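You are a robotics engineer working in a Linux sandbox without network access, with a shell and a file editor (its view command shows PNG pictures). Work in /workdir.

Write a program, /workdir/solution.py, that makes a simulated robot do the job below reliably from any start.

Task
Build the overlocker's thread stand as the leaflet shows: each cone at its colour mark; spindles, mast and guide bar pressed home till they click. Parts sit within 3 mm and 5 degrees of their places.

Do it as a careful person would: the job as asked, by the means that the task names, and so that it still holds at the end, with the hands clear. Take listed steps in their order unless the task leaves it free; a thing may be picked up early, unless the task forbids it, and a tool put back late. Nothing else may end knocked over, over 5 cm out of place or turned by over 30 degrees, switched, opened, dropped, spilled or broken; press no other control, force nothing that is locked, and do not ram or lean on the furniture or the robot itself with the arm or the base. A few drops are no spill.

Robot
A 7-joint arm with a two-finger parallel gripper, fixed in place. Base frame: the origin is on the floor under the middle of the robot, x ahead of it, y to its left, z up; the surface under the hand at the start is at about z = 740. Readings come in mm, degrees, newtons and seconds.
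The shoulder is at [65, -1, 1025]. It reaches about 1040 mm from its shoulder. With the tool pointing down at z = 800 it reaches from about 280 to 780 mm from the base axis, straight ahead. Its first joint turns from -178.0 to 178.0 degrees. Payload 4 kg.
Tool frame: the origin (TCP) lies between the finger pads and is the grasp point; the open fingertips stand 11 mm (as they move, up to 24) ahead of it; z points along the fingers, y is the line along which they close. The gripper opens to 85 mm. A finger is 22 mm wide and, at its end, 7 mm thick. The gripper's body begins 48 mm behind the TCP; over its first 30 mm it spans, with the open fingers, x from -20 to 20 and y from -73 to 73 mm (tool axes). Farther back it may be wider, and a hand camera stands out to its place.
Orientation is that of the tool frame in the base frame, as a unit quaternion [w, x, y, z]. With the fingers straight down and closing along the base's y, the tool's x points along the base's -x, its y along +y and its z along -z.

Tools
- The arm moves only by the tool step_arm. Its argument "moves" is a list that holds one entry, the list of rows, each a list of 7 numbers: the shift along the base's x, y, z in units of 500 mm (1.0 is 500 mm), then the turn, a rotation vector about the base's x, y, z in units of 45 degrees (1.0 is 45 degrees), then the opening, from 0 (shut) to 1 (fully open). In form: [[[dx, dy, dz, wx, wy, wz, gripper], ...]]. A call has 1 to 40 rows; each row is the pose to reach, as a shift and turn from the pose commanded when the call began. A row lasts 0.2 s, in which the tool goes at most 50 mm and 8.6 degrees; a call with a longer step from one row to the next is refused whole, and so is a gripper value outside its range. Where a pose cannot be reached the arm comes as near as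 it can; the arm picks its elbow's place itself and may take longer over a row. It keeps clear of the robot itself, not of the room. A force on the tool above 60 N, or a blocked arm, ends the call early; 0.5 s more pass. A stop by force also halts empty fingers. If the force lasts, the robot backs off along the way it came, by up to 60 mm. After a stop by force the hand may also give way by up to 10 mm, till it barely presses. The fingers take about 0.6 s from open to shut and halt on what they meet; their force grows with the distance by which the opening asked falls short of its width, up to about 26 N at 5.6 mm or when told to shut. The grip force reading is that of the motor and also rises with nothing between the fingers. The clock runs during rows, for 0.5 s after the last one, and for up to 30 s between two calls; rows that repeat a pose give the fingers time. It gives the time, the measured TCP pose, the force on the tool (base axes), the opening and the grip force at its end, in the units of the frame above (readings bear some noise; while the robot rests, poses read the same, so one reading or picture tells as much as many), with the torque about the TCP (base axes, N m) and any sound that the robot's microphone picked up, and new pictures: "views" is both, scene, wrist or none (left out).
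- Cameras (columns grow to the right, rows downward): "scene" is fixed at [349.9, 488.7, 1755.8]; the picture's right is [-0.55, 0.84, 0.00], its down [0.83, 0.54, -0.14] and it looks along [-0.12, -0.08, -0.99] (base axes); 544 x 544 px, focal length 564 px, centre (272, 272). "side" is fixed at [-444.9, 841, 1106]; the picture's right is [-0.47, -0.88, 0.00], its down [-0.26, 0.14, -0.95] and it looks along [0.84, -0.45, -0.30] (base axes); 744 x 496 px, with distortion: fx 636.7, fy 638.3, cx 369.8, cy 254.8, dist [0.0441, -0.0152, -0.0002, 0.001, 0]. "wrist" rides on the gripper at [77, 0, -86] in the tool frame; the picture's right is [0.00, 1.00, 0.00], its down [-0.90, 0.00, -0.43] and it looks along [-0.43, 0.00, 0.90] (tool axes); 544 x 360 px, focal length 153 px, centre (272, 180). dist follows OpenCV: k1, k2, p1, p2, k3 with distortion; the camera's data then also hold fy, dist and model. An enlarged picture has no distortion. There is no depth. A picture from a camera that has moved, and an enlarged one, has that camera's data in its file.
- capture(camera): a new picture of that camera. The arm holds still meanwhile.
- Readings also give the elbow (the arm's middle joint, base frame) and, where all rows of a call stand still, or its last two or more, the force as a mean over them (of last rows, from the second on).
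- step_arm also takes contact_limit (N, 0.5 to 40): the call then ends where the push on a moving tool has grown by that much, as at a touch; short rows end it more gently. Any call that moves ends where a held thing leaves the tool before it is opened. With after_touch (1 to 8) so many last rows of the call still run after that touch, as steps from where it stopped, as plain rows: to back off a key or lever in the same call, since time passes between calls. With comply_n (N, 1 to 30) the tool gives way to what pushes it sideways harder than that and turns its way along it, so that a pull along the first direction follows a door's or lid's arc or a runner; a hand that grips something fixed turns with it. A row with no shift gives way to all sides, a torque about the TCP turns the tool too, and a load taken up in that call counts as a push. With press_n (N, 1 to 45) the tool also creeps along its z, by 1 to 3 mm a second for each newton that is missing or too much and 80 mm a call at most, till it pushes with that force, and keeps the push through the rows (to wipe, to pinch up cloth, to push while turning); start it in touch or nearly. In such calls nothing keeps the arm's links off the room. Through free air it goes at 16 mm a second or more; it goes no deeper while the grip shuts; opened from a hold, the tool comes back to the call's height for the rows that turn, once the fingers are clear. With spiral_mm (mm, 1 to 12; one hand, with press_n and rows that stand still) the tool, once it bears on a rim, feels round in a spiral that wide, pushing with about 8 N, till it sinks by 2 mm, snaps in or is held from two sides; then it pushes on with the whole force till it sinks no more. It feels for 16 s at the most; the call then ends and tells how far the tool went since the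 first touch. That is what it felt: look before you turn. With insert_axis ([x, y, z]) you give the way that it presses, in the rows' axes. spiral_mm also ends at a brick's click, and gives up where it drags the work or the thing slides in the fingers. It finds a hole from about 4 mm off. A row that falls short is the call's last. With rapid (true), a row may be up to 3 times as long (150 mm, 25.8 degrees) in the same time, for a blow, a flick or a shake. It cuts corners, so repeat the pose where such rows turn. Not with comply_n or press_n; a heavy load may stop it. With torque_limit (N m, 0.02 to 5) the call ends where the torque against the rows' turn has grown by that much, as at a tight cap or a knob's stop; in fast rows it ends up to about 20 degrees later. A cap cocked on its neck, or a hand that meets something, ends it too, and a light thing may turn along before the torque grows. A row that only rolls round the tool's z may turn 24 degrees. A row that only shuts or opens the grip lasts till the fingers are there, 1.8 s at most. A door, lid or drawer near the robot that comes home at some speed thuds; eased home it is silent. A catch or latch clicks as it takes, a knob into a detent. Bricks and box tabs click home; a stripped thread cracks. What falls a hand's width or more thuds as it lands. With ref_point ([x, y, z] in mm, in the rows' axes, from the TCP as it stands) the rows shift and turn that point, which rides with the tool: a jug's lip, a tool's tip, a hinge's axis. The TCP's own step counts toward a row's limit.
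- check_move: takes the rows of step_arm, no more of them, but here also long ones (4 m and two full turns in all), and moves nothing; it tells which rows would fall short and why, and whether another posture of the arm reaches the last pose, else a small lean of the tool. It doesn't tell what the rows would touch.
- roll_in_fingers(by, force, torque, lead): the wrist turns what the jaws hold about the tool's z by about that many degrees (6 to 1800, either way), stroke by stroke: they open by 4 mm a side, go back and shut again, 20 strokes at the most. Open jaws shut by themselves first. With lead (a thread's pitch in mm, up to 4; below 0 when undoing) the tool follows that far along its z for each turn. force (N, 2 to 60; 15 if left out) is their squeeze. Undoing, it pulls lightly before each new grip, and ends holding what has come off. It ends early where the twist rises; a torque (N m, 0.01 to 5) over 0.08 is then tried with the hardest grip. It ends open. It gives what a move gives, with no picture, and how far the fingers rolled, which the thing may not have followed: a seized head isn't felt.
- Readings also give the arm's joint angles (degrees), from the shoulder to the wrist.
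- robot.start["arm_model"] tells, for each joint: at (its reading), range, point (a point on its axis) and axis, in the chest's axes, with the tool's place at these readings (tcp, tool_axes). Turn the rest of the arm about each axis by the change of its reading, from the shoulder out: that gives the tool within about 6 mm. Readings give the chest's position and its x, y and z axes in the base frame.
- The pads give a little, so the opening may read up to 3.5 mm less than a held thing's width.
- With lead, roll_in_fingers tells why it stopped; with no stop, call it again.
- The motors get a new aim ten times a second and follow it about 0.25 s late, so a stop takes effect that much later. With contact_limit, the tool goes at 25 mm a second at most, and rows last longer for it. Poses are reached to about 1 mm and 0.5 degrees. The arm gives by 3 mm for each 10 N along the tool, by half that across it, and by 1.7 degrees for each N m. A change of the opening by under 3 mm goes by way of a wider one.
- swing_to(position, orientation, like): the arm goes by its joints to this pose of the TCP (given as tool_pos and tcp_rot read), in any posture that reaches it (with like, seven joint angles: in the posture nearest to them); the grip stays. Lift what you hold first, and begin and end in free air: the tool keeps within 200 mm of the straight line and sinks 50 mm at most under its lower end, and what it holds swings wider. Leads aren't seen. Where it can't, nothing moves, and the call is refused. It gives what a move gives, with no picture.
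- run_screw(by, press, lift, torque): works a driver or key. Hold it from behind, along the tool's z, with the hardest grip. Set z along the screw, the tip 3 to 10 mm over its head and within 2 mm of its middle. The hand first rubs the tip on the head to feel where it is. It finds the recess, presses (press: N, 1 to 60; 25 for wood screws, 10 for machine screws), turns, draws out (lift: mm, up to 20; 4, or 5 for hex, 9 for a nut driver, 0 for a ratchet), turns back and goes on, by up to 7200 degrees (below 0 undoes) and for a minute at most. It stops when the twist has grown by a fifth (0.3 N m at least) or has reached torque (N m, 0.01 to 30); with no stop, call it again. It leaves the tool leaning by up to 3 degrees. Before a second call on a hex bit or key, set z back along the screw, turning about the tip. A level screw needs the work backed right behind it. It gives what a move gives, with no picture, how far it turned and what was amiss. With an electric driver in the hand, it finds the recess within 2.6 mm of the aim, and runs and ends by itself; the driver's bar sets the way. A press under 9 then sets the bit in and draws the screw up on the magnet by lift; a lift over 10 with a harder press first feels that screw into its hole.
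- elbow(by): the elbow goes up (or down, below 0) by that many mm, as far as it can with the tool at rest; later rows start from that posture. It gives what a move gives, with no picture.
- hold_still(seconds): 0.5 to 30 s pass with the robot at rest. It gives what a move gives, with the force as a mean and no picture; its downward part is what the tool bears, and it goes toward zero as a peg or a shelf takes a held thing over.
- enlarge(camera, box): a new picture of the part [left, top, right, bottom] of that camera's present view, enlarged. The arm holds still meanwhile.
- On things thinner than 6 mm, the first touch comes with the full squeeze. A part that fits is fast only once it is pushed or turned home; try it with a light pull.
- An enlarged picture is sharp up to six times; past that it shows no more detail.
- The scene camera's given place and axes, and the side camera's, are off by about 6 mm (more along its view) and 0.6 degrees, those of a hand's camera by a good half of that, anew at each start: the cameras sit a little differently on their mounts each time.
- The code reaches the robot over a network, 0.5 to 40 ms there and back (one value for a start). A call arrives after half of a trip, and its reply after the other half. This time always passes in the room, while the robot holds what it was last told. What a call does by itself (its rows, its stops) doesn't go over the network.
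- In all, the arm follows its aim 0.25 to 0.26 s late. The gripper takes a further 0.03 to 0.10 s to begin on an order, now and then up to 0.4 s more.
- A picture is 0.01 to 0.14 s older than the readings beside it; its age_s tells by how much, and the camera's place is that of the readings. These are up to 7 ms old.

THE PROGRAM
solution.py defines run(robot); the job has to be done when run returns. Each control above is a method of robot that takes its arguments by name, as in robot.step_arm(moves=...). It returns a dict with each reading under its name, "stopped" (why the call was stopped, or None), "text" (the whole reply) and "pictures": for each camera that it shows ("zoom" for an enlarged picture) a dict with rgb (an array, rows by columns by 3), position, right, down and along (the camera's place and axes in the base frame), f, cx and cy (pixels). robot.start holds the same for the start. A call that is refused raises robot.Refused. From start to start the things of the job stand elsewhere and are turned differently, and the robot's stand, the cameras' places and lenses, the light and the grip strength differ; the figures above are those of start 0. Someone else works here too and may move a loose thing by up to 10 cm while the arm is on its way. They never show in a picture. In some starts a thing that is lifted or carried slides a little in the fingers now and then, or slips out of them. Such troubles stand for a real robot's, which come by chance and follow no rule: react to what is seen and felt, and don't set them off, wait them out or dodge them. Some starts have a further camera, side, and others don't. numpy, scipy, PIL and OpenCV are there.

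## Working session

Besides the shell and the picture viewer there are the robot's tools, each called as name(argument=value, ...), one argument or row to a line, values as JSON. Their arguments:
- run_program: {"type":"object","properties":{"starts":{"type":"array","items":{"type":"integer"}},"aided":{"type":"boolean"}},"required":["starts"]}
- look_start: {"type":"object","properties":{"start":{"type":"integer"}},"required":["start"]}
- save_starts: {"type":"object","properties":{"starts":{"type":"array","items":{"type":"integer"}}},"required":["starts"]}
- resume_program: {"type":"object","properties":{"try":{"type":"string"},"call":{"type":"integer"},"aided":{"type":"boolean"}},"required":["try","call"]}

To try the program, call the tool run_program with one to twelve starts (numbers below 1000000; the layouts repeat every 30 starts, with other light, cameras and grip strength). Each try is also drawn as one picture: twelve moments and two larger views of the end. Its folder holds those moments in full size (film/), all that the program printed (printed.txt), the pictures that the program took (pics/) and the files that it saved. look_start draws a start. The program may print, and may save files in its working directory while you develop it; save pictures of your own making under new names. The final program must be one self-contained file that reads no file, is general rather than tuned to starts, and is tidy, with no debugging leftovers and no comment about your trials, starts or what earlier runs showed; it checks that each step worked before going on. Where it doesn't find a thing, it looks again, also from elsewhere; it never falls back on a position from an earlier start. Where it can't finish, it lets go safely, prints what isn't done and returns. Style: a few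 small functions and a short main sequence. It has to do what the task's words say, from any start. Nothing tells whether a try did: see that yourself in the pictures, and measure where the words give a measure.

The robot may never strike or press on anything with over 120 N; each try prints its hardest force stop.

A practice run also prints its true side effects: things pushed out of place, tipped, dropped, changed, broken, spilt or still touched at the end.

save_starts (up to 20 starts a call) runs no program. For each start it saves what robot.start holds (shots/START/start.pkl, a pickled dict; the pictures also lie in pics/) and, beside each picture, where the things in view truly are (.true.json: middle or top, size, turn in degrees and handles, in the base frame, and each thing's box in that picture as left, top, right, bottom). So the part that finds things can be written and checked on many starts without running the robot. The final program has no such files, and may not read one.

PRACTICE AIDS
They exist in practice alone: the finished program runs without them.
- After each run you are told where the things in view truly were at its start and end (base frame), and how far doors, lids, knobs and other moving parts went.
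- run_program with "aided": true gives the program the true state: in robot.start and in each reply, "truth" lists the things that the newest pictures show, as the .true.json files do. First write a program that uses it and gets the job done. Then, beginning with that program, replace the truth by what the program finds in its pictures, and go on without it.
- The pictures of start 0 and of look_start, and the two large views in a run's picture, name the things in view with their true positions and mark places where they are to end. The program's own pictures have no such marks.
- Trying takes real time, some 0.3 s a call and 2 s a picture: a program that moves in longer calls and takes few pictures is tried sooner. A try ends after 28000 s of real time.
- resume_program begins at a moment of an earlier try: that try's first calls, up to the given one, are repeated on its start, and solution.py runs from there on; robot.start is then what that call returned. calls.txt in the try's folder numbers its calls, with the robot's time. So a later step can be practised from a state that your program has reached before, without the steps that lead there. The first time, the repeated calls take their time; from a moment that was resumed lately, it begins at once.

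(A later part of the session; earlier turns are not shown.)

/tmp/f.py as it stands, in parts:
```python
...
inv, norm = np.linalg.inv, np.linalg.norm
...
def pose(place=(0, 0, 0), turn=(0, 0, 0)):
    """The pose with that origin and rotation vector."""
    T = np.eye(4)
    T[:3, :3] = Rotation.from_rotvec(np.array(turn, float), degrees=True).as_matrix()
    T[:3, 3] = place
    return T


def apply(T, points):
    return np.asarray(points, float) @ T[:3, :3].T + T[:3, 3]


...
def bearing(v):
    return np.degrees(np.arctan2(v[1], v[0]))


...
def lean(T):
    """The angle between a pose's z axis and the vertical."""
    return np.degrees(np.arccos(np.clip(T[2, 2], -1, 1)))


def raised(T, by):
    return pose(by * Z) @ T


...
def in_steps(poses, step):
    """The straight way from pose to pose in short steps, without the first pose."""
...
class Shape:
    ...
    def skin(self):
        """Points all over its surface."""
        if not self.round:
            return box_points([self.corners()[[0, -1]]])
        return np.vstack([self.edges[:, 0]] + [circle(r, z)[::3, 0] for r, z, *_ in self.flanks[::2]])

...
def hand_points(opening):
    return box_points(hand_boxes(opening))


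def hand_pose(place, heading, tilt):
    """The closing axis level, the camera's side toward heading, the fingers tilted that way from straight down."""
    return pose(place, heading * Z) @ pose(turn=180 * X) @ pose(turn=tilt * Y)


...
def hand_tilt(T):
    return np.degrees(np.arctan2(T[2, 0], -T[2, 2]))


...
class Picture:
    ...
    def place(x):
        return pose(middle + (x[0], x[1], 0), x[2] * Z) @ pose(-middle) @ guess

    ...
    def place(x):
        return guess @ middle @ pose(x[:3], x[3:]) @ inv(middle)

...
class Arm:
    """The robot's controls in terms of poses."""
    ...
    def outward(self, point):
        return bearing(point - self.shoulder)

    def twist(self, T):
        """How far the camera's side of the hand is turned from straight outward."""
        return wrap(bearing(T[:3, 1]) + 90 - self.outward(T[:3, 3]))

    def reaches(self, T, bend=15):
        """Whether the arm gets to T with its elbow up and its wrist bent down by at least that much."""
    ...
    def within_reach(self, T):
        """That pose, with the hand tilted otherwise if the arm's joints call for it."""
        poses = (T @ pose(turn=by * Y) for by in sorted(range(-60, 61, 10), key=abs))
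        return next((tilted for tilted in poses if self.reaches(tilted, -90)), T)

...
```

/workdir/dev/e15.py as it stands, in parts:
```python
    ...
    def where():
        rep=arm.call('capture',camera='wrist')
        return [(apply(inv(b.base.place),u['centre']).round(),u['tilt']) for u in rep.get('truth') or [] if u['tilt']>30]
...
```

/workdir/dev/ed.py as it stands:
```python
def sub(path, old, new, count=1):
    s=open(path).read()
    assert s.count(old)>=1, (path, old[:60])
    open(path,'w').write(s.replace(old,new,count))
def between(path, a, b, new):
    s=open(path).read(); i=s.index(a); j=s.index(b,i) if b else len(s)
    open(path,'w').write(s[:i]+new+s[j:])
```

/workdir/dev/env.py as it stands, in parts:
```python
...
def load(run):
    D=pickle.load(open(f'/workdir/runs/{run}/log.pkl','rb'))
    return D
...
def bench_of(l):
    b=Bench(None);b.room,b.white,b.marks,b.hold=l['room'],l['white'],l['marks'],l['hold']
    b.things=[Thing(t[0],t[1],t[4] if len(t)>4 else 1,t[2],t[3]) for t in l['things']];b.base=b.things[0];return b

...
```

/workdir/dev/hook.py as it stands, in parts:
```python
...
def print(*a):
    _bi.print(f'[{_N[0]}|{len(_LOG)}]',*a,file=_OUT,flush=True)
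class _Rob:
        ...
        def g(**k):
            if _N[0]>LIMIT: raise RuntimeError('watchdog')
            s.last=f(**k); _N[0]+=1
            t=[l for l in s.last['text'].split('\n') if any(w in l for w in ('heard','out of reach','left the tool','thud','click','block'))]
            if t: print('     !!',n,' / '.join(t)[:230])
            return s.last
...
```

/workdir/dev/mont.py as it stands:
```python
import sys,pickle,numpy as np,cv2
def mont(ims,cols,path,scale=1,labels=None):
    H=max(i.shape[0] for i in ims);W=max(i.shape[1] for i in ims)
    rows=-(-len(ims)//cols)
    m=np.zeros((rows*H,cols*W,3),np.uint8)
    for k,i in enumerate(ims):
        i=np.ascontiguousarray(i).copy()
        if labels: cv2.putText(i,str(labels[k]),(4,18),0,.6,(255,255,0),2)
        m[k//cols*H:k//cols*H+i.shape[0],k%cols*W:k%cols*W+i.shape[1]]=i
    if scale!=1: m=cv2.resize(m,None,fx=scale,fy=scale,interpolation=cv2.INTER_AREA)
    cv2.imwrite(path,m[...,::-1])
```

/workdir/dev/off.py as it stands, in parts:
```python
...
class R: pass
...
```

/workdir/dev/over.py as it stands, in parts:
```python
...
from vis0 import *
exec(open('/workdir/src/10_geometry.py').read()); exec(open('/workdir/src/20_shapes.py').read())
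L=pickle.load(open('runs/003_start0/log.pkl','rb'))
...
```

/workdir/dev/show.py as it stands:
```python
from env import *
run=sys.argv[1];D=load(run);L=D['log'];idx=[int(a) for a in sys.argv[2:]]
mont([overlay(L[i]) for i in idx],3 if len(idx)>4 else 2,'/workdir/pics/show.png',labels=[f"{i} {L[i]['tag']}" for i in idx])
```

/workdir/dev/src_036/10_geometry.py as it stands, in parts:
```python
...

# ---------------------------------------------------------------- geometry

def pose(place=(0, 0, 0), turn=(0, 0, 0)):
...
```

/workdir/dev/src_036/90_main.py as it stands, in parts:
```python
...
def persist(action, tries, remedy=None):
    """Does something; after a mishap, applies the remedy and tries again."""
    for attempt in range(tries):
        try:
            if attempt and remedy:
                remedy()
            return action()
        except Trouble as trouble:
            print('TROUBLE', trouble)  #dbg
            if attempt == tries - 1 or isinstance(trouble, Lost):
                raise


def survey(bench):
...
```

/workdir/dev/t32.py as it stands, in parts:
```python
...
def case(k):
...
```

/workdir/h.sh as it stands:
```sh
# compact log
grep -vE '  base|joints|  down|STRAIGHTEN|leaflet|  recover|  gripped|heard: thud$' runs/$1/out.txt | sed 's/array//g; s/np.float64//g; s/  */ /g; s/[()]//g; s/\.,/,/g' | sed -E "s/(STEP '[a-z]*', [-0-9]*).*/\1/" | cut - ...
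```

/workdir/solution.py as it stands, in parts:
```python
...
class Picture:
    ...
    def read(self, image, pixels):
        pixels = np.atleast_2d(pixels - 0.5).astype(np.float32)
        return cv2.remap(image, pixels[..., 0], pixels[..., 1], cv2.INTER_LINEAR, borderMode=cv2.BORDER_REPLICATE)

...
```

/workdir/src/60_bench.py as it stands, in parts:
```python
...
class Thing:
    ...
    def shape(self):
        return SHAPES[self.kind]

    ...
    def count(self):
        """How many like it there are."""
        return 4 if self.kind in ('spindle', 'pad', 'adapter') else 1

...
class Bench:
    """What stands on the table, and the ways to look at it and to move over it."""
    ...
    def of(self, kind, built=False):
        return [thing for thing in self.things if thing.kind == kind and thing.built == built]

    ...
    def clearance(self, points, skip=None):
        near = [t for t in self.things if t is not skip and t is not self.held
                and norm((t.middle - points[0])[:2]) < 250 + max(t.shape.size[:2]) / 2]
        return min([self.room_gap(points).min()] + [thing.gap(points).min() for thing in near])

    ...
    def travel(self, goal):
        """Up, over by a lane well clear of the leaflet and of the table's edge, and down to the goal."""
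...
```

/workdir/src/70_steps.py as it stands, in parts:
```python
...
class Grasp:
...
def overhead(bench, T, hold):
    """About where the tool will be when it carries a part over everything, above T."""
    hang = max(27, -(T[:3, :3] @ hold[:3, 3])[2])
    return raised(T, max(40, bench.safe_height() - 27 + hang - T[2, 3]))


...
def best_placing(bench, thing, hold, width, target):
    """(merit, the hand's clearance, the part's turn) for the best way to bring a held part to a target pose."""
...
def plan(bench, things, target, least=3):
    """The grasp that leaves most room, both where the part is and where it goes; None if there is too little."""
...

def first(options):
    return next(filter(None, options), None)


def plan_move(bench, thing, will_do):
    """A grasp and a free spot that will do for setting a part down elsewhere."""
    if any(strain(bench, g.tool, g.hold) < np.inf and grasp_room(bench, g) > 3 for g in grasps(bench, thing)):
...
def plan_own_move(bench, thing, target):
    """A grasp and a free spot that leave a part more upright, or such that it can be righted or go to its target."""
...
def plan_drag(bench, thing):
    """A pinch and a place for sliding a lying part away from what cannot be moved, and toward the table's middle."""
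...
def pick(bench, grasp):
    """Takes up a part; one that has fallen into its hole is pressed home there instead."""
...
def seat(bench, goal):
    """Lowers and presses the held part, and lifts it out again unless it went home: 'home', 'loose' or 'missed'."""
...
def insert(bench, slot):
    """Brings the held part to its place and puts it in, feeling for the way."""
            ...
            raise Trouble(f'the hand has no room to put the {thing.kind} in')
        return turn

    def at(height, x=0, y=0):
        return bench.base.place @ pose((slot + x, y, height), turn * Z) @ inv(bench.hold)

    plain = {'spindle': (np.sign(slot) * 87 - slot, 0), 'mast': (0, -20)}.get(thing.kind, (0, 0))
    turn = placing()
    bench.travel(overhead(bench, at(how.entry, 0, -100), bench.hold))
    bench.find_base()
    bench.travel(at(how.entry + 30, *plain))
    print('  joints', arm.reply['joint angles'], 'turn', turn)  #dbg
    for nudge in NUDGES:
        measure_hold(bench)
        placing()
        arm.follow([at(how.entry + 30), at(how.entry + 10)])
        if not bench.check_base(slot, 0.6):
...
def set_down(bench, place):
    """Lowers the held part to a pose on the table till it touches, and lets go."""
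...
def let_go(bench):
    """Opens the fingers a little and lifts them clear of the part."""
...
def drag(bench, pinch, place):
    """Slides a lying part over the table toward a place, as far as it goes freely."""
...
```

run_program(
  starts=[22,19],
  aided=true,
)

```text
start 22: the program ran to its end; ended at 395 s after 207 calls; force stops 0; side effects: none; picture: runs/041_start22/film.png
truly, at the start (base frame, mm): thread stand base middle [387.0, 554.0, 752.0], turned -44.0 degrees; felt pad middle [36.0, 631.0, 744.0], turned 40.0 degrees; cone adapter middle [341.0, 456.0, 757.0], turned 79.0 degrees; yellow thread cone middle [521.0, 332.0, 794.0], turned 134.0 degrees; felt pad middle [103.0, 559.0, 744.0], turned -125.0 degrees; cone adapter middle [303.0, 511.0, 757.0], turned -109.0 degrees; red thread cone middle [233.0, 784.0, 794.0], turned 53.0 degrees; felt pad middle [107.0, 700.0, 744.0], turned 128.0 degrees; cone adapter middle [364.0, 287.0, 757.0], turned -128.0 degrees; black thread cone middle [218.0, 685.0, 794.0], turned 154.0 degrees; felt pad middle [152.0, 627.0, 744.0], turned 116.0 degrees; cone adapter middle [223.0, 569.0, 757.0], turned 155.0 degrees; white thread cone middle [671.0, 394.0, 794.0], turned -176.0 degrees; spindle middle [415.0, 258.0, 781.0], turned 135.0 degrees; spindle middle [449.0, 292.0, 781.0], turned 135.0 degrees; spindle middle [449.0, 224.0, 781.0], turned 135.0 degrees
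truly, at the end (base frame, mm): thread stand base middle [387.0, 554.0, 752.0], turned -44.0 degrees; felt pad middle [36.0, 631.0, 744.0], turned 40.0 degrees; cone adapter middle [341.0, 456.0, 757.0], turned 79.0 degrees; yellow thread cone middle [521.0, 332.0, 794.0], turned 134.0 degrees; felt pad middle [103.0, 559.0, 744.0], turned -125.0 degrees; cone adapter middle [303.0, 511.0, 757.0], turned -109.0 degrees; red thread cone middle [233.0, 784.0, 794.0], turned 53.0 degrees; felt pad middle [107.0, 700.0, 744.0], turned 128.0 degrees; cone adapter middle [364.0, 287.0, 757.0], turned -128.0 degrees; black thread cone middle [218.0, 685.0, 794.0], turned 154.0 degrees; felt pad middle [152.0, 627.0, 744.0], turned 116.0 degrees; cone adapter middle [223.0, 569.0, 757.0], turned 155.0 degrees; white thread cone middle [671.0, 394.0, 794.0], turned -176.0 degrees; spindle middle [352.0, 589.0, 789.0], turned 145.0 degrees; spindle middle [298.0, 641.0, 789.0], turned 146.0 degrees; spindle middle [476.0, 468.0, 789.0], turned 150.0 degrees

start 19: the program ran to its end; ended at 558 s after 301 calls; force stops 0; side effects: none; picture: runs/041_start19/film.png
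truly, at the start (base frame, mm): thread stand base middle [372.0, 518.0, 752.0], turned -45.0 degrees; felt pad middle [17.0, 600.0, 744.0], turned -109.0 degrees; cone adapter middle [242.0, 809.0, 757.0], turned -18.0 degrees; yellow thread cone middle [516.0, 260.0, 794.0], turned 158.0 degrees; felt pad middle [100.0, 500.0, 744.0], turned 138.0 degrees; cone adapter middle [455.0, 318.0, 757.0], turned -110.0 degrees; red thread cone middle [143.0, 736.0, 794.0], turned 33.0 degrees; felt pad middle [99.0, 657.0, 744.0], turned 149.0 degrees; cone adapter middle [347.0, 183.0, 757.0], turned 5.0 degrees; black thread cone middle [209.0, 668.0, 794.0], turned 142.0 degrees; felt pad middle [149.0, 567.0, 744.0], turned 161.0 degrees; cone adapter middle [295.0, 417.0, 757.0], turned 142.0 degrees; white thread cone middle [636.0, 400.0, 794.0], turned -84.0 degrees; spindle middle [380.0, 223.0, 781.0], turned 135.0 degrees; spindle middle [414.0, 257.0, 781.0], turned 135.0 degrees; spindle middle [414.0, 189.0, 781.0], turned 135.0 degrees
truly, at the end (base frame, mm): thread stand base middle [372.0, 518.0, 752.0], turned -45.0 degrees; felt pad middle [17.0, 600.0, 744.0], turned -109.0 degrees; cone adapter middle [242.0, 809.0, 757.0], turned -18.0 degrees; yellow thread cone middle [516.0, 260.0, 794.0], turned 158.0 degrees; felt pad middle [100.0, 500.0, 744.0], turned 138.0 degrees; cone adapter middle [455.0, 318.0, 757.0], turned -110.0 degrees; red thread cone middle [143.0, 736.0, 794.0], turned 33.0 degrees; felt pad middle [99.0, 657.0, 744.0], turned 149.0 degrees; cone adapter middle [347.0, 183.0, 757.0], turned 5.0 degrees; black thread cone middle [209.0, 668.0, 794.0], turned 142.0 degrees; felt pad middle [149.0, 567.0, 744.0], turned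 161.0 degrees; cone adapter middle [295.0, 417.0, 757.0], turned 142.0 degrees; white thread cone middle [636.0, 400.0, 794.0], turned -84.0 degrees; spindle middle [304.0, 457.0, 745.0], turned 56.0 degrees; spindle middle [337.0, 553.0, 789.0], turned 114.0 degrees; spindle middle [407.0, 482.0, 789.0], turned 151.0 degrees
CRASH olution.py", line 477, in call
    return getattr(self.robot, control)(**arguments)
           ~~~~~~~~~~~~~~~~~~~~~~~~~~~~^^^^^^^^^^^^^
  File "solution.py", line 1846, in g
    if _N[0]>LIMIT: raise RuntimeError('watchdog')
                    ^^^^^^^^^^^^^^^^^^^^^^^^^^^^^^
RuntimeError: watchdog
```

```bash
cd /workdir; for r in 041_start22 041_start19; do echo == $r; grep -E 'DROP|DRAG|dragged|ASIDE|TROUBLE|SLID|built|Stopped|Error|examine|w 7|set down' runs/$r/out.txt | sed 's/array//g; s/  */ /g' | cut -c1-130 | uniq -f1 | head -40; done
```

```text
== 041_start22
[73|18] TROUBLE the fingers are empty
[83|22] examine [ 48.97 -134.28 4.96] 90.6 -153 0.78 True
[83|22] examine [ 48.94 -134.28 4.99] 90.6 -153 0.78 True
[95|26] examine [ 3.39 -228.11 3.97] 90.0 174 0.92 True
[95|26] examine [ 38.44 -231.86 3.36] 89.8 174 0.65 True
[121|31] pick spindle [ 49.13 -134.49 4.92] tilt 2 twist 14 w 74.0 7 room 4
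[140|32] DROP at spindle []
[150|36] examine [ 83.47 -67.58 5.29] 89.4 172 0.77 True
[206|46] Stopped: end of test. Not done: pad, pad, pad, pad, adapter, adapter, adapter, adapter, cone, cone, cone, cone, mast, bar
== 041_start19
[71|22] hold [-4.93 -0.6 6.46] [-0.24 2.14 -0.06] 0.72 0.73 10.0 SLID
[109|24] DROP at spindle [(([-46., -62., 5.]), 90)]
[114|24] DROP laid spindle [(([-47., -50., 5.]), 90)]
[124|28] examine [-47.05 -51.59 5.11] 88.7 -172 0.6 True
[164|39] DRAG spindle None [ 32.19 -88.62 4.92] 90 -172
[164|39] pick spindle [-47.21 -51.9 4.92] tilt 0 twist -12 w 74 6 room 3
[177|41] dragged [ -2.38 -101.63 17.3 ] 74.5 [0.6 0.5 0. ] None
[190|45] examine [ -2.79 -93.69 4.04] 84.3 -173 0.59 False
[218|53] TROUBLE the arm was stopped on its way
[226|54] set down spindle 0.08282448801969622
[247|56] TROUBLE the arm was stopped on its way
[255|57] set down spindle 0.21428656996295103
[276|59] TROUBLE the arm was stopped on its way
[284|60] set down spindle -0.17873974043379803
 if _N[0]>LIMIT: raise RuntimeError('watchdog')
RuntimeError: watchdog
```

```bash
cd /workdir; grep -nE 'STEP|suspects|pick|resting|TROUBLE' runs/041_start22/out.txt | sed 's/array//g; s/  */ /g; s/np.float64//g' | cut -c1-170 | sed -n 3,24p; echo; awk -F'[[|]' '$2>=186 && $2<=232' runs/041_start19/out.txt | sed 's/array//g; s/  */ /g; s/np.float64//g' | cut -c1-260
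```

```text
16:[59|16] STEP ('spindle', -50, None) ad ad ad ad ba bl co0 co2 co1 co3 ma pa pa pa pa sp sp sp
17:[59|16] pick spindle [ 275.03 -145.73 41. ] tilt 15 twist 0 w 10 14 room 15
21:[73|18] TROUBLE the fingers are empty
24:[75|18] STEP ('spindle', -50, None) ad ad ad ad ba bl co0 co2 co1 co3 ma pa pa pa pa sp sp sp?
25:[77|19] suspects [(([ 48., -132., 6.]), 91, 0.43)]
27:[83|22] resting 0.77 1.0 [ 48.97 -134.29 4.92] 0.4
29:[83|22] resting 0.77 1.0 [ 48.97 -134.29 4.92] 0.5
30:[85|23] suspects [(([ 3., -228., 3.]), 90, 0.98), (([ -36., -301., 48.]), 72, 0.67), (([ -3., -232., 47.]), 70, 0.67)]
34:[95|26] resting 0.73 1.0 [ 3.74 -228.57 5. ] 1.1
36:[95|26] resting 0.54 0.93 [ 39.08 -232.4 5. ] 2.2
37:[95|26] pick spindle [ 225.92 -193.01 41. ] tilt 10 twist 0 w 10 14 room 10
46:[121|31] pick spindle [ 49.13 -134.49 4.92] tilt 2 twist 14 w 74.0 7 room 4
49:[140|32] STEP ('spindle', 50, None) ad ad ad ad ba bl co0 co2 co1 co3 ma pa pa pa pa sp sp?
50:[142|33] suspects [(([ 84., -67., 7.]), 90, 0.71)]
53:[150|36] resting 0.7 1.0 [ 83.32 -67.5 4.92] 0.8
54:[150|36] pick spindle [ 83.32 -67.5 4.92] tilt -20 twist -105 w 10 7 room 4
63:[176|41] STEP ('spindle', 124, None) ad ad ad ad ba bl co0 co2 co1 co3 ma pa pa pa pa sp
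65:[178|41] pick spindle [ 275.71 -193.34 41. ] tilt 10 twist 0 w 10 14 room 61

[190|45] examine [ -2.79 -93.69 4.04] 84.3 -173 0.59 False
[190|45] resting 0.57 1.0 [ -3.51 -93.82 4.92] 4.6
[192|46] suspects [(([ -4., -98., 6.]), 90, 0.74)]
[192|46] STRAIGHTEN [44.7, 2.3, -31.5, 117.1, 11.9, 48.7, -38.1]
[196|47] suspects [(([ -3., -92., 4.]), 91, 0.56)]
[198|48] suspects []
[200|49] suspects []
[202|50] suspects []
[204|51] suspects []
[204|51] pick spindle [ -3.51 -93.82 4.92] tilt -30 twist 78 w 10 14 room 4
[208|53] aim spindle 0.83 [0.56 0.61 0. ]
[216|53] gripped 9.8 [ 0. 0.1 -0.2] 20.4 [75.5, 56.6, -7.7, 78.9, 36.6, 65.6, 40.8]
[218|53] !! step_arm out of reach, approached as far as the arm can: row 24 (row 24: joint 4 at its end (1 is at the shoulder); short by 20.0 mm and 6.0 degrees)
[218|53] TROUBLE the arm was stopped on its way
[218|53] recover 9.8 [ 130.94 -121.22 175.3 ] None
[218|53] STRAIGHTEN [-8.3, 39.5, -58.2, 144.8, -11.2, -40.3, 44.1]
[222|54] hold [-0.2 -0.85 -0.21] [-0.03 0.48 -0.22] 0.93 0.93 9.8 
[226|54] set down spindle 0.08282448801969622
```

```bash
cd /workdir/dev; cat > t38.py <<'EOF'
from env import *
D=load(sys.argv[1]);L=D['log']
for i in range(int(sys.argv[2]),int(sys.argv[3])):
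    l=L[i]
    if l['things']: B=l['things'][0][1];print(i,l['tag'],[(t[0][:2],*apply(inv(B),t[1][:3,3]+37*t[1][:3,2])[:2].round().astype(int).tolist(),round(float(t[4]),2)) for t in l['things'] if t[0] in('spindle','mast','block') and not t[3]])
EOF
python3 t38.py 041_start22 18 35; python3 show.py 041_start22 19 23 24 25 26 27;  awk -F'[[|]' '$2>=232 && $2<=276' ../runs/041_start19/out.txt | grep -E 'pick|gripped|!!|recover|STRAI' | sed 's/array//g; s/  */ /g; s/np.float64//g' | cut -c1-260
```

```text
18 scan [('sp', 226, -193, 0.83), ('sp', 274, -194, 0.83), ('bl', 250, -169, 0.83), ('ma', 91, -239, 0.9), ('sp', -22, -107, 0.0)]
19 examine [('sp', 226, -193, 0.83), ('sp', 274, -194, 0.83), ('bl', 250, -169, 0.83), ('ma', 91, -239, 0.0)]
20 examine [('sp', 226, -193, 0.83), ('sp', 274, -194, 0.83), ('bl', 250, -169, 0.83), ('ma', 91, -239, 0.0)]
21 examine [('sp', 226, -193, 0.83), ('sp', 274, -194, 0.83), ('bl', 250, -169, 0.83), ('ma', 91, -239, 0.0)]
22 scan [('sp', 226, -193, 0.83), ('sp', 274, -194, 0.83), ('bl', 250, -169, 0.83), ('ma', 91, -239, 0.0), ('sp', 49, -134, 0.78)]
23 examine [('sp', 49, -134, 0.78), ('sp', 226, -193, 0.83), ('sp', 274, -194, 0.83), ('bl', 250, -169, 0.83), ('ma', 91, -239, 0.0)]
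24 examine [('sp', 49, -134, 0.78), ('sp', 226, -193, 0.83), ('sp', 274, -194, 0.83), ('bl', 250, -169, 0.83), ('ma', 91, -239, 0.0)]
25 examine [('sp', 49, -134, 0.78), ('sp', 226, -193, 0.83), ('sp', 274, -194, 0.83), ('bl', 250, -169, 0.83), ('ma', 91, -239, 0.0)]
26 look_round [('sp', 49, -134, 0.78), ('sp', 226, -193, 0.83), ('sp', 274, -194, 0.83), ('bl', 250, -169, 0.83), ('ma', 91, -238, 0.82)]
27 aim_at [('sp', 49, -134, 0.78), ('ma', 91, -238, 0.82), ('sp', 226, -193, 0.83), ('sp', 274, -194, 0.83), ('bl', 250, -169, 0.83)]
28 check_base [('sp', 49, -134, 0.78), ('ma', 91, -238, 0.82), ('sp', 275, -194, 0.87), ('bl', 251, -169, 0.87)]
29 measure_hold [('sp', 49, -134, 0.78), ('ma', 91, -238, 0.82), ('sp', 275, -194, 0.87), ('bl', 251, -169, 0.87)]
30 check_base [('sp', 49, -134, 0.78), ('ma', 91, -238, 0.82), ('sp', 275, -194, 0.87), ('bl', 251, -169, 0.87)]
31 look_round [('sp', 49, -134, 0.78), ('ma', 91, -238, 0.82), ('sp', 275, -194, 0.87), ('bl', 251, -169, 0.87)]
32 scan [('ma', 91, -238, 0.82), ('sp', 275, -194, 0.87), ('bl', 251, -169, 0.87), ('sp', 84, -68, 0.0)]
33 examine [('ma', 91, -238, 0.82), ('bl', 252, -170, 0.99), ('sp', 84, -68, 0.0), ('sp', 276, -194, 1.0)]
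34 examine [('ma', 91, -238, 0.82), ('bl', 252, -170, 0.99), ('sp', 84, -68, 0.0), ('sp', 276, -194, 1.0)]
[233|54] pick spindle [ -3.53 -93.2 4.92] tilt -30 twist 79 w 10 14 room 4
[245|56] gripped 9.2 [-0.5 0.5 0.1] 20.7 [76.6, 56.3, -5.4, 79.0, 34.5, 64.6, 42.5]
[247|56] !! step_arm out of reach, approached as far as the arm can: row 24 (row 24: joint 4 at its end (1 is at the shoulder); short by 20.0 mm and 6.0 degrees)
[247|56] recover 9.2 [ 131.8 -122.63 177. ] None
[247|56] STRAIGHTEN [-9.7, 40.0, -59.8, 144.9, -12.1, -40.0, 46.0]
[262|57] pick spindle [ -3.27 -93.2 4.92] tilt -30 twist 79 w 10 14 room 3
[274|59] gripped 10.0 [-0.5 -0.4 1.1] 20.6 [76.6, 56.0, -5.4, 79.7, 34.6, 64.0, 42.2]
[276|59] !! step_arm out of reach, approached as far as the arm can: row 24 (row 24: joint 4 at its end (1 is at the shoulder); short by 19.0 mm and 6.0 degrees)
[276|59] recover 10.0 [ 129.6 -121.45 177.1 ] None
[276|59] STRAIGHTEN [-9.3, 40.5, -59.8, 145.0, -11.9, -40.9, 46.1]
```

View /workdir/pics/show.png

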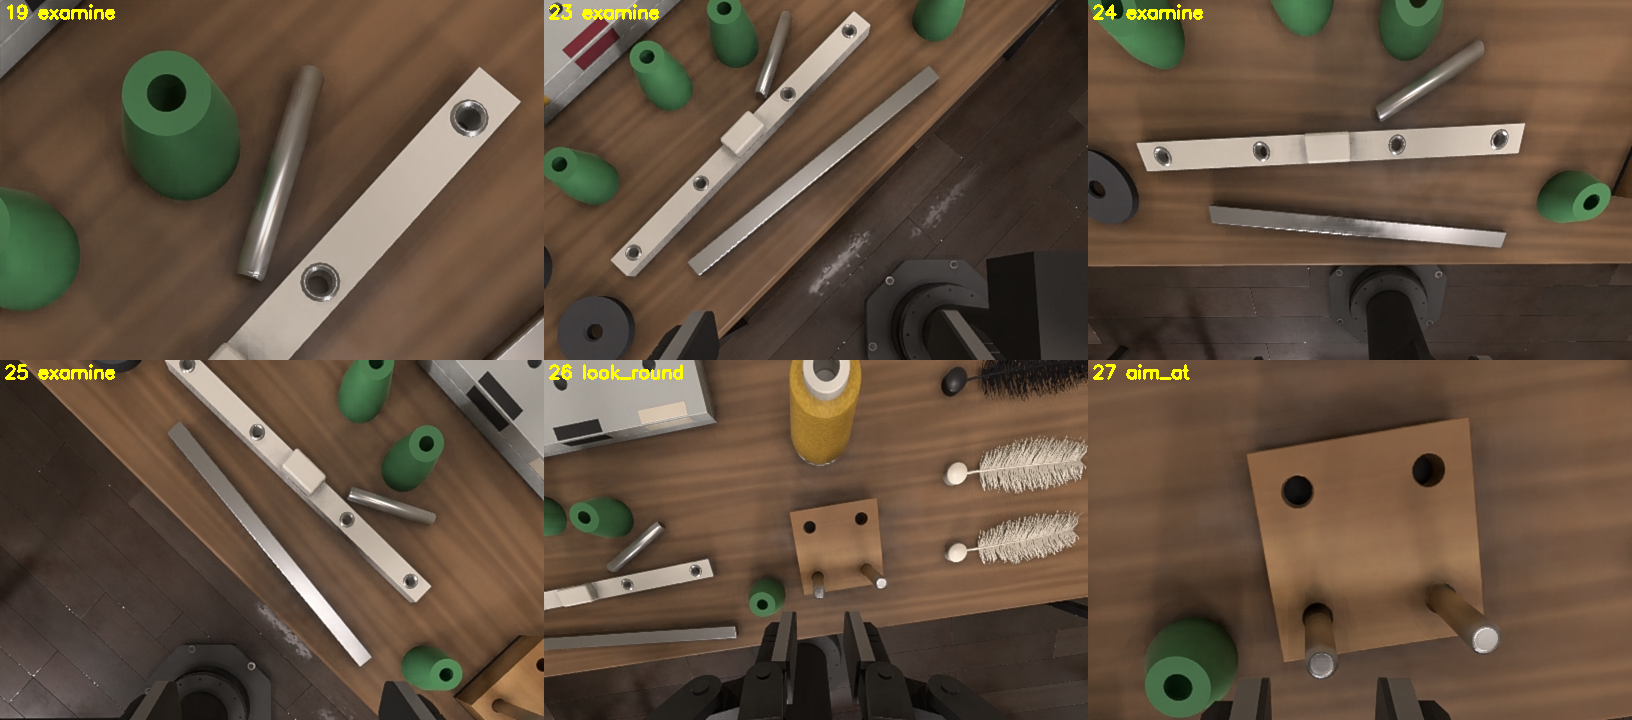

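```bash
cd /workdir/dev; cat > t39.py <<'EOF'
from off import *
D=load('041_start19');L=D['log'];b=bench_of(L[52]);r=R();r.start=D['start'];a=b.arm=Arm(r)
m=D['start']['arm_model'];print({k:np.round(v,1).tolist() for k,v in m.items() if k in('at','range','point','tcp')},a.links,a.shoulder)
t=[t for t in b.of('spindle') if lean(t.place)>45][0];t.astray=True
target=b.seat('spindle',124);g=plan(b,[t],target);print(hand_tilt(g.tool),a.twist(g.tool))
b.things.remove(t);b.held,b.hold,b.grasp=t,g.hold,g;a.aim=a.tool=raised(g.tool,25)
me,room,turn=best_placing(b,t,g.hold,g.width,target);print(me,room,turn)
goal=overhead(b,b.base.place@pose((124,-100,24),turn*Z)@inv(g.hold),g.hold)
def show(T):
    w=T[:3,3]-a.links[2]*T[:3,2]-a.shoulder;print(apply(inv(b.base.place),T[:3,3]).round(),round(hand_tilt(T)),round(a.twist(T)),'wrist',w.round(),round(norm(w)),a.reaches(T,-90),a.reaches(T))
def follow(way,**k):
    for T in in_steps([a.aim,*way],40)[::2]: show(T)
    show(way[-1]);raise SystemExit
a.follow=follow;show(target@pose(turn=turn*Z)@inv(g.hold));print();b.travel(goal)
EOF
python3 t39.py
```

```text
{'at': [71.0, 17.3, -0.4, 80.0, 0.1, 82.7, 108.6], 'range': [[-175.0, 175.0], [-126.0, 126.0], [-175.0, 175.0], [2.0, 145.0], [-175.0, 175.0], [-117.0, 117.0], [-175.0, 175.0]], 'point': [[60.0, 0.0, -128.4], [65.1, -1.8, 0.0], [91.6, 55.4, 200.8], [106.0, 116.8, 401.6], [166.0, 314.7, 375.1], [199.4, 414.3, 361.5], [199.2, 414.4, 194.1]], 'tcp': [199.2, 414.4, 52.0]} (np.float64(420.7390283774492), np.float64(314.38482787819135), np.float64(309.50008077543373)) [  60.     0.  1024.9]
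-29.999999999999993 78.22237529967418
9.7 45.51823885700313 15
[130. -22.  70.] 60 13 wrist [250. 178. -59.] 313 True False

[-25. -97.  92.] -30 78 wrist [102. 561.  75.] 575 True True
[  -8. -100.  101.] -20 71 wrist [161. 528. 107.] 562 True True
[  10. -102.  106.] -10 64 wrist [213. 481. 126.] 541 True True
[  27. -105.  108.] 0 56 wrist [255. 424. 133.] 512 True True
[  44. -108.  108.] 10 49 wrist [278. 358. 129.] 471 True True
[  61. -111.  108.] 20 42 wrist [286. 290. 115.] 423 True True
[  78. -114.  108.] 30 34 wrist [279. 227.  92.] 371 True False
[  96. -116.  108.] 40 27 wrist [253. 173.  61.] 312 True False
[ 113. -119.  128.] 43 20 wrist [229. 155.  69.] 285 True False
[ 130. -122.  128.] 40 12 wrist [214. 167.  81.] 284 True False
[ 130. -122.  174.] 53 12 wrist [189. 125.  74.] 238 False False
[ 130. -122.  196.] 60 12 wrist [179. 108.  67.] 219 False False
```

```bash
cd /workdir; python3 - <<'EOF'
import sys; sys.path.insert(0,'dev')
from ed import *
sub('src/70_steps.py',"bench.travel(overhead(bench, at(how.entry, 0, -100), bench.hold))","bench.travel(arm.within_reach(overhead(bench, at(how.entry, 0, -100), bench.hold)))")
EOF
cd dev; cat > t40.py <<'EOF'
import sys
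seed,kinds,secs=sys.argv[1:4];sys.argv=['',seed,kinds,secs]
from t32 import *
import env
# runs the executor with a make-believe arm and checks every pose on the way
for n in('look_round','aim_at','measure_hold','check_grip'): setattr(env,n,lambda *a:None)
Bench.find_base=Bench.straighten_arm=lambda s:None;Bench.check_base=lambda *a:True
def fseat(b,goal): b.arm.follow([goal]);return 'home'
env.seat=fseat
def wire(b,bad):
    a=b.arm;u,f,h=a.links
    def follow(way,step=40,**k):
        who=sys._getframe(1).f_code.co_name;who+='<'+sys._getframe(2).f_code.co_name
        if who.startswith('set_down') and k: way=[raised(a.aim,-45)]
        for T in in_steps([a.aim,*way],25):
            w=T[:3,3]-h*T[:3,2]-a.shoulder;n=norm(w)
            if not 252<n<u+f-3: bad.setdefault(('reach',who),round(n))
            elif not a.reaches(T,-90) and 280<n<u+f-10 and abs(a.twist(T))<166 and norm(w[:2])>150: bad.setdefault(('wrist',who),(round(n),round(hand_tilt(T)),round(a.twist(T))))
            if who.startswith('travel'):
                c=b.clearance(apply(T,hand_points(round(a.width))),None)
                if c<-1: bad.setdefault(('hand',who),round(c))
                if b.held:
                    c=b.clearance(apply(T@b.hold,b.held.shape.skin()))
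                    if c<2: bad.setdefault(('load',who),round(c))
        a.aim=a.tool=way[-1];a.width=a.opening or b.grasp.width;return False
    a.follow=follow;a.call=lambda *x,**k:None
    p=apply(b.room,(0,-200,270));a.aim=a.tool=hand_pose(p,a.outward(p),15)
env.print=lambda *a:None
n=0
for k in itertools.count(seed):
    if time.time()>end: break
    i,b,t,target=case(k);bad={};wire(b,bad);notes=[];w=where(b,t);n+=1
    try:
      for _ in range(6):
        g=plan(b,[t],target);g,spot=(g,None) if g else plan_own_move(b,t,target) or plan_drag(b,t) or (None,None)
        if not g: notes.append('none');break
        notes.append((round(hand_tilt(g.tool)),round(b.arm.twist(g.tool))))
        if not g.firm: drag(b,g,spot);t.place=spot;continue
        pick(b,g)
        if spot is None: insert(b,apply(inv(b.base.place),target[:3,3])[0]);let_go(b);break
        set_down(b,spot@pose(turn=best_placing(b,t,b.hold,g.width,spot)[2]*Z))
        t.place=spot if lean(spot)>45 else pose((*spot[:2,3],740),bearing(spot[:3,0])*Z)
    except Trouble as e: bad['trouble']=str(e)
    if bad: print(k,'L',i,t.kind,w,notes,bad,flush=True)
print(n,'cases')
EOF
(timeout 200 python3 t40.py 2000 adapter,cone,pad 150 > /tmp/a.txt 2>&1 &  timeout 200 python3 t40.py 3000 spindle,mast,bar 150 > /tmp/b.txt 2>&1; wait); wc -l /tmp/a.txt /tmp/b.txt; tail -n 22 /tmp/a.txt /tmp/b.txt | cut -c1-200
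```

```text
  3 /tmp/a.txt
  4 /tmp/b.txt
  7 total
==> /tmp/a.txt <==
2022 L 16 adapter (-323, -99) [(40, -44), (20, -44), (10, -25), (-30, 134), (15, 0)] {('reach', 'travel<set_down'): 736}
2083 L 9 cone (-313, -142) [(-30, -127), (-30, 126)] {('wrist', 'travel<close_on'): (712, -28, -44)}
98 cases

==> /tmp/b.txt <==
3034 L 5 mast (-247, -1) [(15, 1), (-30, 48)] {('load', 'travel<set_down'): 1}
3145 L 18 mast (-252, -246) [(-20, 73)] {('reach', 'travel<insert'): 735}
3169 L 10 mast (-250, -20) [(-30, 146), (-20, 63)] {('reach', 'travel<set_down'): 734, ('load', 'travel<set_down'): -6}
175 cases
```

```bash
cd /workdir; python3 - <<'EOF'
import sys; sys.path.insert(0,'dev')
from ed import *
sub('src/70_steps.py','''def first(options):
    return next(filter(None, options), None)


''','')
sub('src/10_geometry.py','''# ---------------------------------------------------------------- geometry
''','''def first(options):
    return next(filter(None, options), None)


# ---------------------------------------------------------------- geometry
''')
sub('src/90_main.py','''            print('TROUBLE', trouble)  #dbg
            if attempt == tries - 1 or isinstance(trouble, Lost):
                raise
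''','''            print('TROUBLE', trouble)  #dbg
            if attempt == tries - 1 or isinstance(trouble, Lost):
                raise
            print(f'Trying again: {trouble}.')
''')
EOF
sh final.sh; rm -rf dev/src_042; cp -r src dev/src_042; grep -n 'print(' solution.py; python3 - <<'EOF'
import ast,re,collections
s=open('/workdir/solution.py').read();t=ast.parse(s);w=collections.Counter(re.findall(r'\w+',s))
print([n.name for n in ast.walk(t) if isinstance(n,(ast.FunctionDef,ast.ClassDef)) and w[n.name]<2],[n.id for n in ast.walk(t) if isinstance(n,ast.Name) and w[n.id]<2 and isinstance(n.ctx,ast.Store)])
for f in ast.walk(t):
    if isinstance(f,ast.FunctionDef):
        st={n.id for n in ast.walk(f) if isinstance(n,ast.Name) and isinstance(n.ctx,ast.Store)}|{a.arg for a in f.args.args};ld={n.id for n in ast.walk(f) if isinstance(n,ast.Name) and isinstance(n.ctx,ast.Load)}
        if st-ld-{'_','self'}: print(f.name,st-ld-{'_'})
EOF
```

```text
1762 solution.py
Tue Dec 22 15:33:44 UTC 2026
1714:            print(f'Trying again: {trouble}.')
1756:        print('The thread stand is built.')
1762:        print(f'Stopped: {trouble}. Not done:', left or 'the last check')
[] []
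```

run_program(
  starts=[24,25,26,27,28,29],
)

```text
start 24: the program ran to its end; ended at 130 s after 84 calls; force stops 0; side effects: none; picture: runs/042_start24/film.png
truly, at the start (base frame, mm): thread stand base middle [354.0, 502.0, 752.0], turned -45.0 degrees; felt pad middle [18.0, 572.0, 744.0], turned -127.0 degrees; cone adapter middle [209.0, 655.0, 757.0], turned -99.0 degrees; yellow thread cone middle [571.0, 294.0, 794.0], turned -34.0 degrees; felt pad middle [55.0, 488.0, 744.0], turned 119.0 degrees; cone adapter middle [271.0, 467.0, 757.0], turned 134.0 degrees; red thread cone middle [146.0, 698.0, 794.0], turned 148.0 degrees; felt pad middle [79.0, 639.0, 744.0], turned 153.0 degrees; cone adapter middle [222.0, 511.0, 757.0], turned 159.0 degrees; black thread cone middle [237.0, 792.0, 794.0], turned 116.0 degrees; felt pad middle [158.0, 604.0, 744.0], turned 130.0 degrees; cone adapter middle [371.0, 359.0, 757.0], turned 147.0 degrees; white thread cone middle [512.0, 349.0, 794.0], turned 146.0 degrees; spindle middle [380.0, 223.0, 781.0], turned 135.0 degrees; spindle middle [414.0, 257.0, 781.0], turned 135.0 degrees; spindle middle [414.0, 189.0, 781.0], turned 135.0 degrees
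truly, at the end (base frame, mm): thread stand base middle [354.0, 502.0, 752.0], turned -45.0 degrees; felt pad middle [18.0, 572.0, 744.0], turned -127.0 degrees; cone adapter middle [209.0, 655.0, 757.0], turned -99.0 degrees; yellow thread cone middle [571.0, 294.0, 794.0], turned -34.0 degrees; felt pad middle [55.0, 488.0, 744.0], turned 119.0 degrees; cone adapter middle [271.0, 467.0, 757.0], turned 134.0 degrees; red thread cone middle [146.0, 698.0, 794.0], turned 148.0 degrees; felt pad middle [79.0, 639.0, 744.0], turned 153.0 degrees; cone adapter middle [222.0, 511.0, 757.0], turned 159.0 degrees; black thread cone middle [237.0, 792.0, 794.0], turned 116.0 degrees; felt pad middle [158.0, 604.0, 744.0], turned 130.0 degrees; cone adapter middle [371.0, 359.0, 757.0], turned 147.0 degrees; white thread cone middle [512.0, 349.0, 794.0], turned 146.0 degrees; spindle middle [266.0, 590.0, 789.0], turned 145.0 degrees; spindle middle [286.0, 382.0, 745.0], turned 179.0 degrees; spindle middle [414.0, 189.0, 781.0], turned 135.0 degrees
Trying again: the fingers are empty.
Trying again: the arm was stopped on its way.
Trying again: the arm was stopped on its way.
Trying again: the arm was stopped on its way.
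Trying again: the arm was stopped on its way.
Trying again: the arm was stopped on its way.
Trying again: the arm was stopped on its way.
Stopped: the arm was stopped on its way. Not done: spindle, spindle, spindle, pad, pad, pad, pad, adapter, adapter, adapter, adapter, cone, cone, cone, cone, mast, bar

start 25: the program ran to its end; ended at 791 s after 567 calls; force stops 0; side effects: none; picture: runs/042_start25/film.png
truly, at the start (base frame, mm): thread stand base middle [408.0, 522.0, 752.0], turned -42.0 degrees; felt pad middle [80.0, 599.0, 744.0], turned 59.0 degrees; cone adapter middle [251.0, 665.0, 757.0], turned -177.0 degrees; yellow thread cone middle [684.0, 322.0, 794.0], turned 112.0 degrees; felt pad middle [147.0, 507.0, 744.0], turned -142.0 degrees; cone adapter middle [404.0, 385.0, 757.0], turned 87.0 degrees; red thread cone middle [187.0, 717.0, 794.0], turned 7.0 degrees; felt pad middle [132.0, 655.0, 744.0], turned 133.0 degrees; cone adapter middle [536.0, 292.0, 757.0], turned -53.0 degrees; black thread cone middle [286.0, 761.0, 794.0], turned -86.0 degrees; felt pad middle [205.0, 556.0, 744.0], turned -127.0 degrees; cone adapter middle [476.0, 330.0, 757.0], turned -119.0 degrees; white thread cone middle [582.0, 368.0, 794.0], turned -55.0 degrees; spindle middle [450.0, 223.0, 781.0], turned 135.0 degrees; spindle middle [484.0, 257.0, 781.0], turned 135.0 degrees; spindle middle [484.0, 189.0, 781.0], turned 135.0 degrees
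truly, at the end (base frame, mm): thread stand base middle [408.0, 522.0, 752.0], turned -42.0 degrees; felt pad middle [371.0, 556.0, 768.0], turned 38.0 degrees; cone adapter middle [500.0, 439.0, 789.0], turned 126.0 degrees; yellow thread cone middle [316.0, 605.0, 826.0], turned 118.0 degrees; felt pad middle [500.0, 438.0, 768.0], turned -88.0 degrees; cone adapter middle [445.0, 488.0, 789.0], turned 101.0 degrees; red thread cone middle [371.0, 554.0, 826.0], turned -25.0 degrees; felt pad middle [446.0, 488.0, 768.0], turned 81.0 degrees; cone adapter middle [371.0, 555.0, 789.0], turned -35.0 degrees; black thread cone middle [445.0, 487.0, 826.0], turned -128.0 degrees; felt pad middle [315.0, 605.0, 768.0], turned -172.0 degrees; cone adapter middle [316.0, 604.0, 789.0], turned -138.0 degrees; white thread cone middle [500.0, 438.0, 826.0], turned -42.0 degrees; spindle middle [445.0, 488.0, 789.0], turned 152.0 degrees; spindle middle [316.0, 605.0, 789.0], turned 149.0 degrees; spindle middle [500.0, 439.0, 789.0], turned 172.0 degrees
Trying again: the adapter is no longer where it was.
Trying again: the fingers are empty.
The thread stand is built.

start 26: the program ran to its end; ended at 782 s after 554 calls; force stops 0; side effects: none; picture: runs/042_start26/film.png
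truly, at the start (base frame, mm): thread stand base middle [403.0, 464.0, 752.0], turned -47.0 degrees; felt pad middle [22.0, 569.0, 744.0], turned 27.0 degrees; cone adapter middle [159.0, 664.0, 757.0], turned 161.0 degrees; yellow thread cone middle [509.0, 268.0, 794.0], turned -163.0 degrees; felt pad middle [109.0, 476.0, 744.0], turned 131.0 degrees; cone adapter middle [363.0, 153.0, 757.0], turned 92.0 degrees; red thread cone middle [276.0, 746.0, 794.0], turned 8.0 degrees; felt pad middle [94.0, 616.0, 744.0], turned 107.0 degrees; cone adapter middle [334.0, 405.0, 757.0], turned 105.0 degrees; black thread cone middle [240.0, 621.0, 794.0], turned 160.0 degrees; felt pad middle [175.0, 565.0, 744.0], turned -161.0 degrees; cone adapter middle [465.0, 56.0, 757.0], turned -132.0 degrees; white thread cone middle [574.0, 322.0, 794.0], turned 125.0 degrees; spindle middle [415.0, 187.0, 781.0], turned 135.0 degrees; spindle middle [449.0, 221.0, 781.0], turned 135.0 degrees; spindle middle [449.0, 153.0, 781.0], turned 135.0 degrees
truly, at the end (base frame, mm): thread stand base middle [403.0, 464.0, 752.0], turned -47.0 degrees; felt pad middle [367.0, 501.0, 768.0], turned 6.0 degrees; cone adapter middle [369.0, 500.0, 789.0], turned 171.0 degrees; yellow thread cone middle [316.0, 554.0, 826.0], turned -150.0 degrees; felt pad middle [487.0, 375.0, 768.0], turned 119.0 degrees; cone adapter middle [488.0, 374.0, 789.0], turned 140.0 degrees; red thread cone middle [368.0, 499.0, 826.0], turned 67.0 degrees; felt pad middle [437.0, 428.0, 768.0], turned 49.0 degrees; cone adapter middle [317.0, 554.0, 789.0], turned 92.0 degrees; black thread cone middle [436.0, 428.0, 826.0], turned 145.0 degrees; felt pad middle [318.0, 555.0, 768.0], turned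 -152.0 degrees; cone adapter middle [437.0, 428.0, 789.0], turned -99.0 degrees; white thread cone middle [489.0, 373.0, 826.0], turned 151.0 degrees; spindle middle [317.0, 554.0, 789.0], turned 150.0 degrees; spindle middle [368.0, 501.0, 789.0], turned 149.0 degrees; spindle middle [488.0, 374.0, 789.0], turned 157.0 degrees
Trying again: the bar is no longer where it was.
The thread stand is built.

start 27: the program ran to its end; ended at 751 s after 554 calls; force stops 0; side effects: none; picture: runs/042_start27/film.png
truly, at the start (base frame, mm): thread stand base middle [448.0, 582.0, 752.0], turned -44.0 degrees; felt pad middle [78.0, 667.0, 744.0], turned 121.0 degrees; cone adapter middle [280.0, 567.0, 757.0], turned 154.0 degrees; yellow thread cone middle [575.0, 330.0, 794.0], turned 125.0 degrees; felt pad middle [138.0, 591.0, 744.0], turned 2.0 degrees; cone adapter middle [364.0, 554.0, 757.0], turned 135.0 degrees; red thread cone middle [295.0, 868.0, 794.0], turned 9.0 degrees; felt pad middle [179.0, 704.0, 744.0], turned 118.0 degrees; cone adapter middle [343.0, 495.0, 757.0], turned 128.0 degrees; black thread cone middle [305.0, 739.0, 794.0], turned 139.0 degrees; felt pad middle [240.0, 656.0, 744.0], turned 136.0 degrees; cone adapter middle [399.0, 449.0, 757.0], turned -20.0 degrees; white thread cone middle [609.0, 407.0, 794.0], turned 117.0 degrees; spindle middle [450.0, 293.0, 781.0], turned 135.0 degrees; spindle middle [484.0, 327.0, 781.0], turned 135.0 degrees; spindle middle [484.0, 260.0, 781.0], turned 135.0 degrees
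truly, at the end (base frame, mm): thread stand base middle [448.0, 582.0, 752.0], turned -44.0 degrees; felt pad middle [485.0, 547.0, 768.0], turned 63.0 degrees; cone adapter middle [538.0, 496.0, 789.0], turned 131.0 degrees; yellow thread cone middle [359.0, 667.0, 826.0], turned 138.0 degrees; felt pad middle [413.0, 616.0, 768.0], turned -19.0 degrees; cone adapter middle [413.0, 617.0, 789.0], turned 119.0 degrees; red thread cone middle [413.0, 618.0, 826.0], turned 32.0 degrees; felt pad middle [359.0, 667.0, 768.0], turned 129.0 degrees; cone adapter middle [485.0, 547.0, 789.0], turned 114.0 degrees; black thread cone middle [485.0, 546.0, 826.0], turned 114.0 degrees; felt pad middle [538.0, 496.0, 768.0], turned 92.0 degrees; cone adapter middle [359.0, 667.0, 789.0], turned -27.0 degrees; white thread cone middle [538.0, 495.0, 826.0], turned 142.0 degrees; spindle middle [359.0, 668.0, 789.0], turned 143.0 degrees; spindle middle [412.0, 617.0, 789.0], turned 143.0 degrees; spindle middle [484.0, 547.0, 789.0], turned 149.0 degrees
Trying again: the pad is no longer where it was.
The thread stand is built.

start 28: the program ran to its end; ended at 751 s after 572 calls; force stops 0; side effects: none; picture: runs/042_start28/film.png
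truly, at the start (base frame, mm): thread stand base middle [321.0, 470.0, 752.0], turned -39.0 degrees; felt pad middle [-53.0, 570.0, 744.0], turned -136.0 degrees; cone adapter middle [178.0, 479.0, 757.0], turned 135.0 degrees; yellow thread cone middle [479.0, 203.0, 794.0], turned 136.0 degrees; felt pad middle [22.0, 468.0, 744.0], turned 97.0 degrees; cone adapter middle [229.0, 429.0, 757.0], turned 135.0 degrees; red thread cone middle [189.0, 763.0, 794.0], turned -177.0 degrees; felt pad middle [75.0, 576.0, 744.0], turned 148.0 degrees; cone adapter middle [280.0, 378.0, 757.0], turned 135.0 degrees; black thread cone middle [161.0, 609.0, 794.0], turned -31.0 degrees; felt pad middle [97.0, 679.0, 744.0], turned 166.0 degrees; cone adapter middle [84.0, 410.0, 757.0], turned 152.0 degrees; white thread cone middle [463.0, 300.0, 794.0], turned 117.0 degrees; spindle middle [344.0, 187.0, 781.0], turned 135.0 degrees; spindle middle [378.0, 221.0, 781.0], turned 135.0 degrees; spindle middle [378.0, 153.0, 781.0], turned 135.0 degrees
truly, at the end (base frame, mm): thread stand base middle [321.0, 470.0, 752.0], turned -39.0 degrees; felt pad middle [226.0, 549.0, 768.0], turned -142.0 degrees; cone adapter middle [282.0, 501.0, 789.0], turned 111.0 degrees; yellow thread cone middle [224.0, 550.0, 826.0], turned 161.0 degrees; felt pad middle [359.0, 438.0, 768.0], turned 82.0 degrees; cone adapter middle [225.0, 549.0, 789.0], turned 134.0 degrees; red thread cone middle [282.0, 500.0, 826.0], turned -128.0 degrees; felt pad middle [282.0, 501.0, 768.0], turned 160.0 degrees; cone adapter middle [360.0, 439.0, 789.0], turned 140.0 degrees; black thread cone middle [359.0, 439.0, 826.0], turned -91.0 degrees; felt pad middle [416.0, 391.0, 768.0], turned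 158.0 degrees; cone adapter middle [417.0, 392.0, 789.0], turned 176.0 degrees; white thread cone middle [416.0, 391.0, 826.0], turned 127.0 degrees; spindle middle [360.0, 438.0, 789.0], turned -147.0 degrees; spindle middle [225.0, 548.0, 789.0], turned 151.0 degrees; spindle middle [417.0, 391.0, 789.0], turned -140.0 degrees
The thread stand is built.

start 29: the program ran to its end; ended at 722 s after 553 calls; force stops 0; side effects: none; picture: runs/042_start29/film.png
truly, at the start (base frame, mm): thread stand base middle [398.0, 471.0, 752.0], turned -46.0 degrees; felt pad middle [47.0, 535.0, 744.0], turned 17.0 degrees; cone adapter middle [230.0, 504.0, 757.0], turned -51.0 degrees; yellow thread cone middle [518.0, 248.0, 794.0], turned 152.0 degrees; felt pad middle [122.0, 467.0, 744.0], turned -145.0 degrees; cone adapter middle [386.0, 325.0, 757.0], turned -177.0 degrees; red thread cone middle [153.0, 678.0, 794.0], turned 68.0 degrees; felt pad middle [102.0, 612.0, 744.0], turned 120.0 degrees; cone adapter middle [437.0, 101.0, 757.0], turned -41.0 degrees; black thread cone middle [255.0, 644.0, 794.0], turned 143.0 degrees; felt pad middle [191.0, 579.0, 744.0], turned 168.0 degrees; cone adapter middle [346.0, 388.0, 757.0], turned 89.0 degrees; white thread cone middle [586.0, 327.0, 794.0], turned 46.0 degrees; spindle middle [415.0, 187.0, 781.0], turned 135.0 degrees; spindle middle [449.0, 221.0, 781.0], turned 135.0 degrees; spindle middle [449.0, 153.0, 781.0], turned 135.0 degrees
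truly, at the end (base frame, mm): thread stand base middle [398.0, 471.0, 752.0], turned -46.0 degrees; felt pad middle [433.0, 436.0, 768.0], turned -44.0 degrees; cone adapter middle [311.0, 560.0, 789.0], turned -77.0 degrees; yellow thread cone middle [310.0, 560.0, 826.0], turned 169.0 degrees; felt pad middle [485.0, 382.0, 768.0], turned -107.0 degrees; cone adapter middle [432.0, 435.0, 789.0], turned -175.0 degrees; red thread cone middle [361.0, 506.0, 826.0], turned 60.0 degrees; felt pad middle [362.0, 508.0, 768.0], turned 125.0 degrees; cone adapter middle [485.0, 383.0, 789.0], turned -87.0 degrees; black thread cone middle [432.0, 436.0, 826.0], turned 99.0 degrees; felt pad middle [311.0, 559.0, 768.0], turned 136.0 degrees; cone adapter middle [362.0, 507.0, 789.0], turned 81.0 degrees; white thread cone middle [485.0, 384.0, 826.0], turned 73.0 degrees; spindle middle [311.0, 560.0, 789.0], turned 151.0 degrees; spindle middle [363.0, 507.0, 789.0], turned 150.0 degrees; spindle middle [484.0, 382.0, 789.0], turned 158.0 degrees
The thread stand is built.
```

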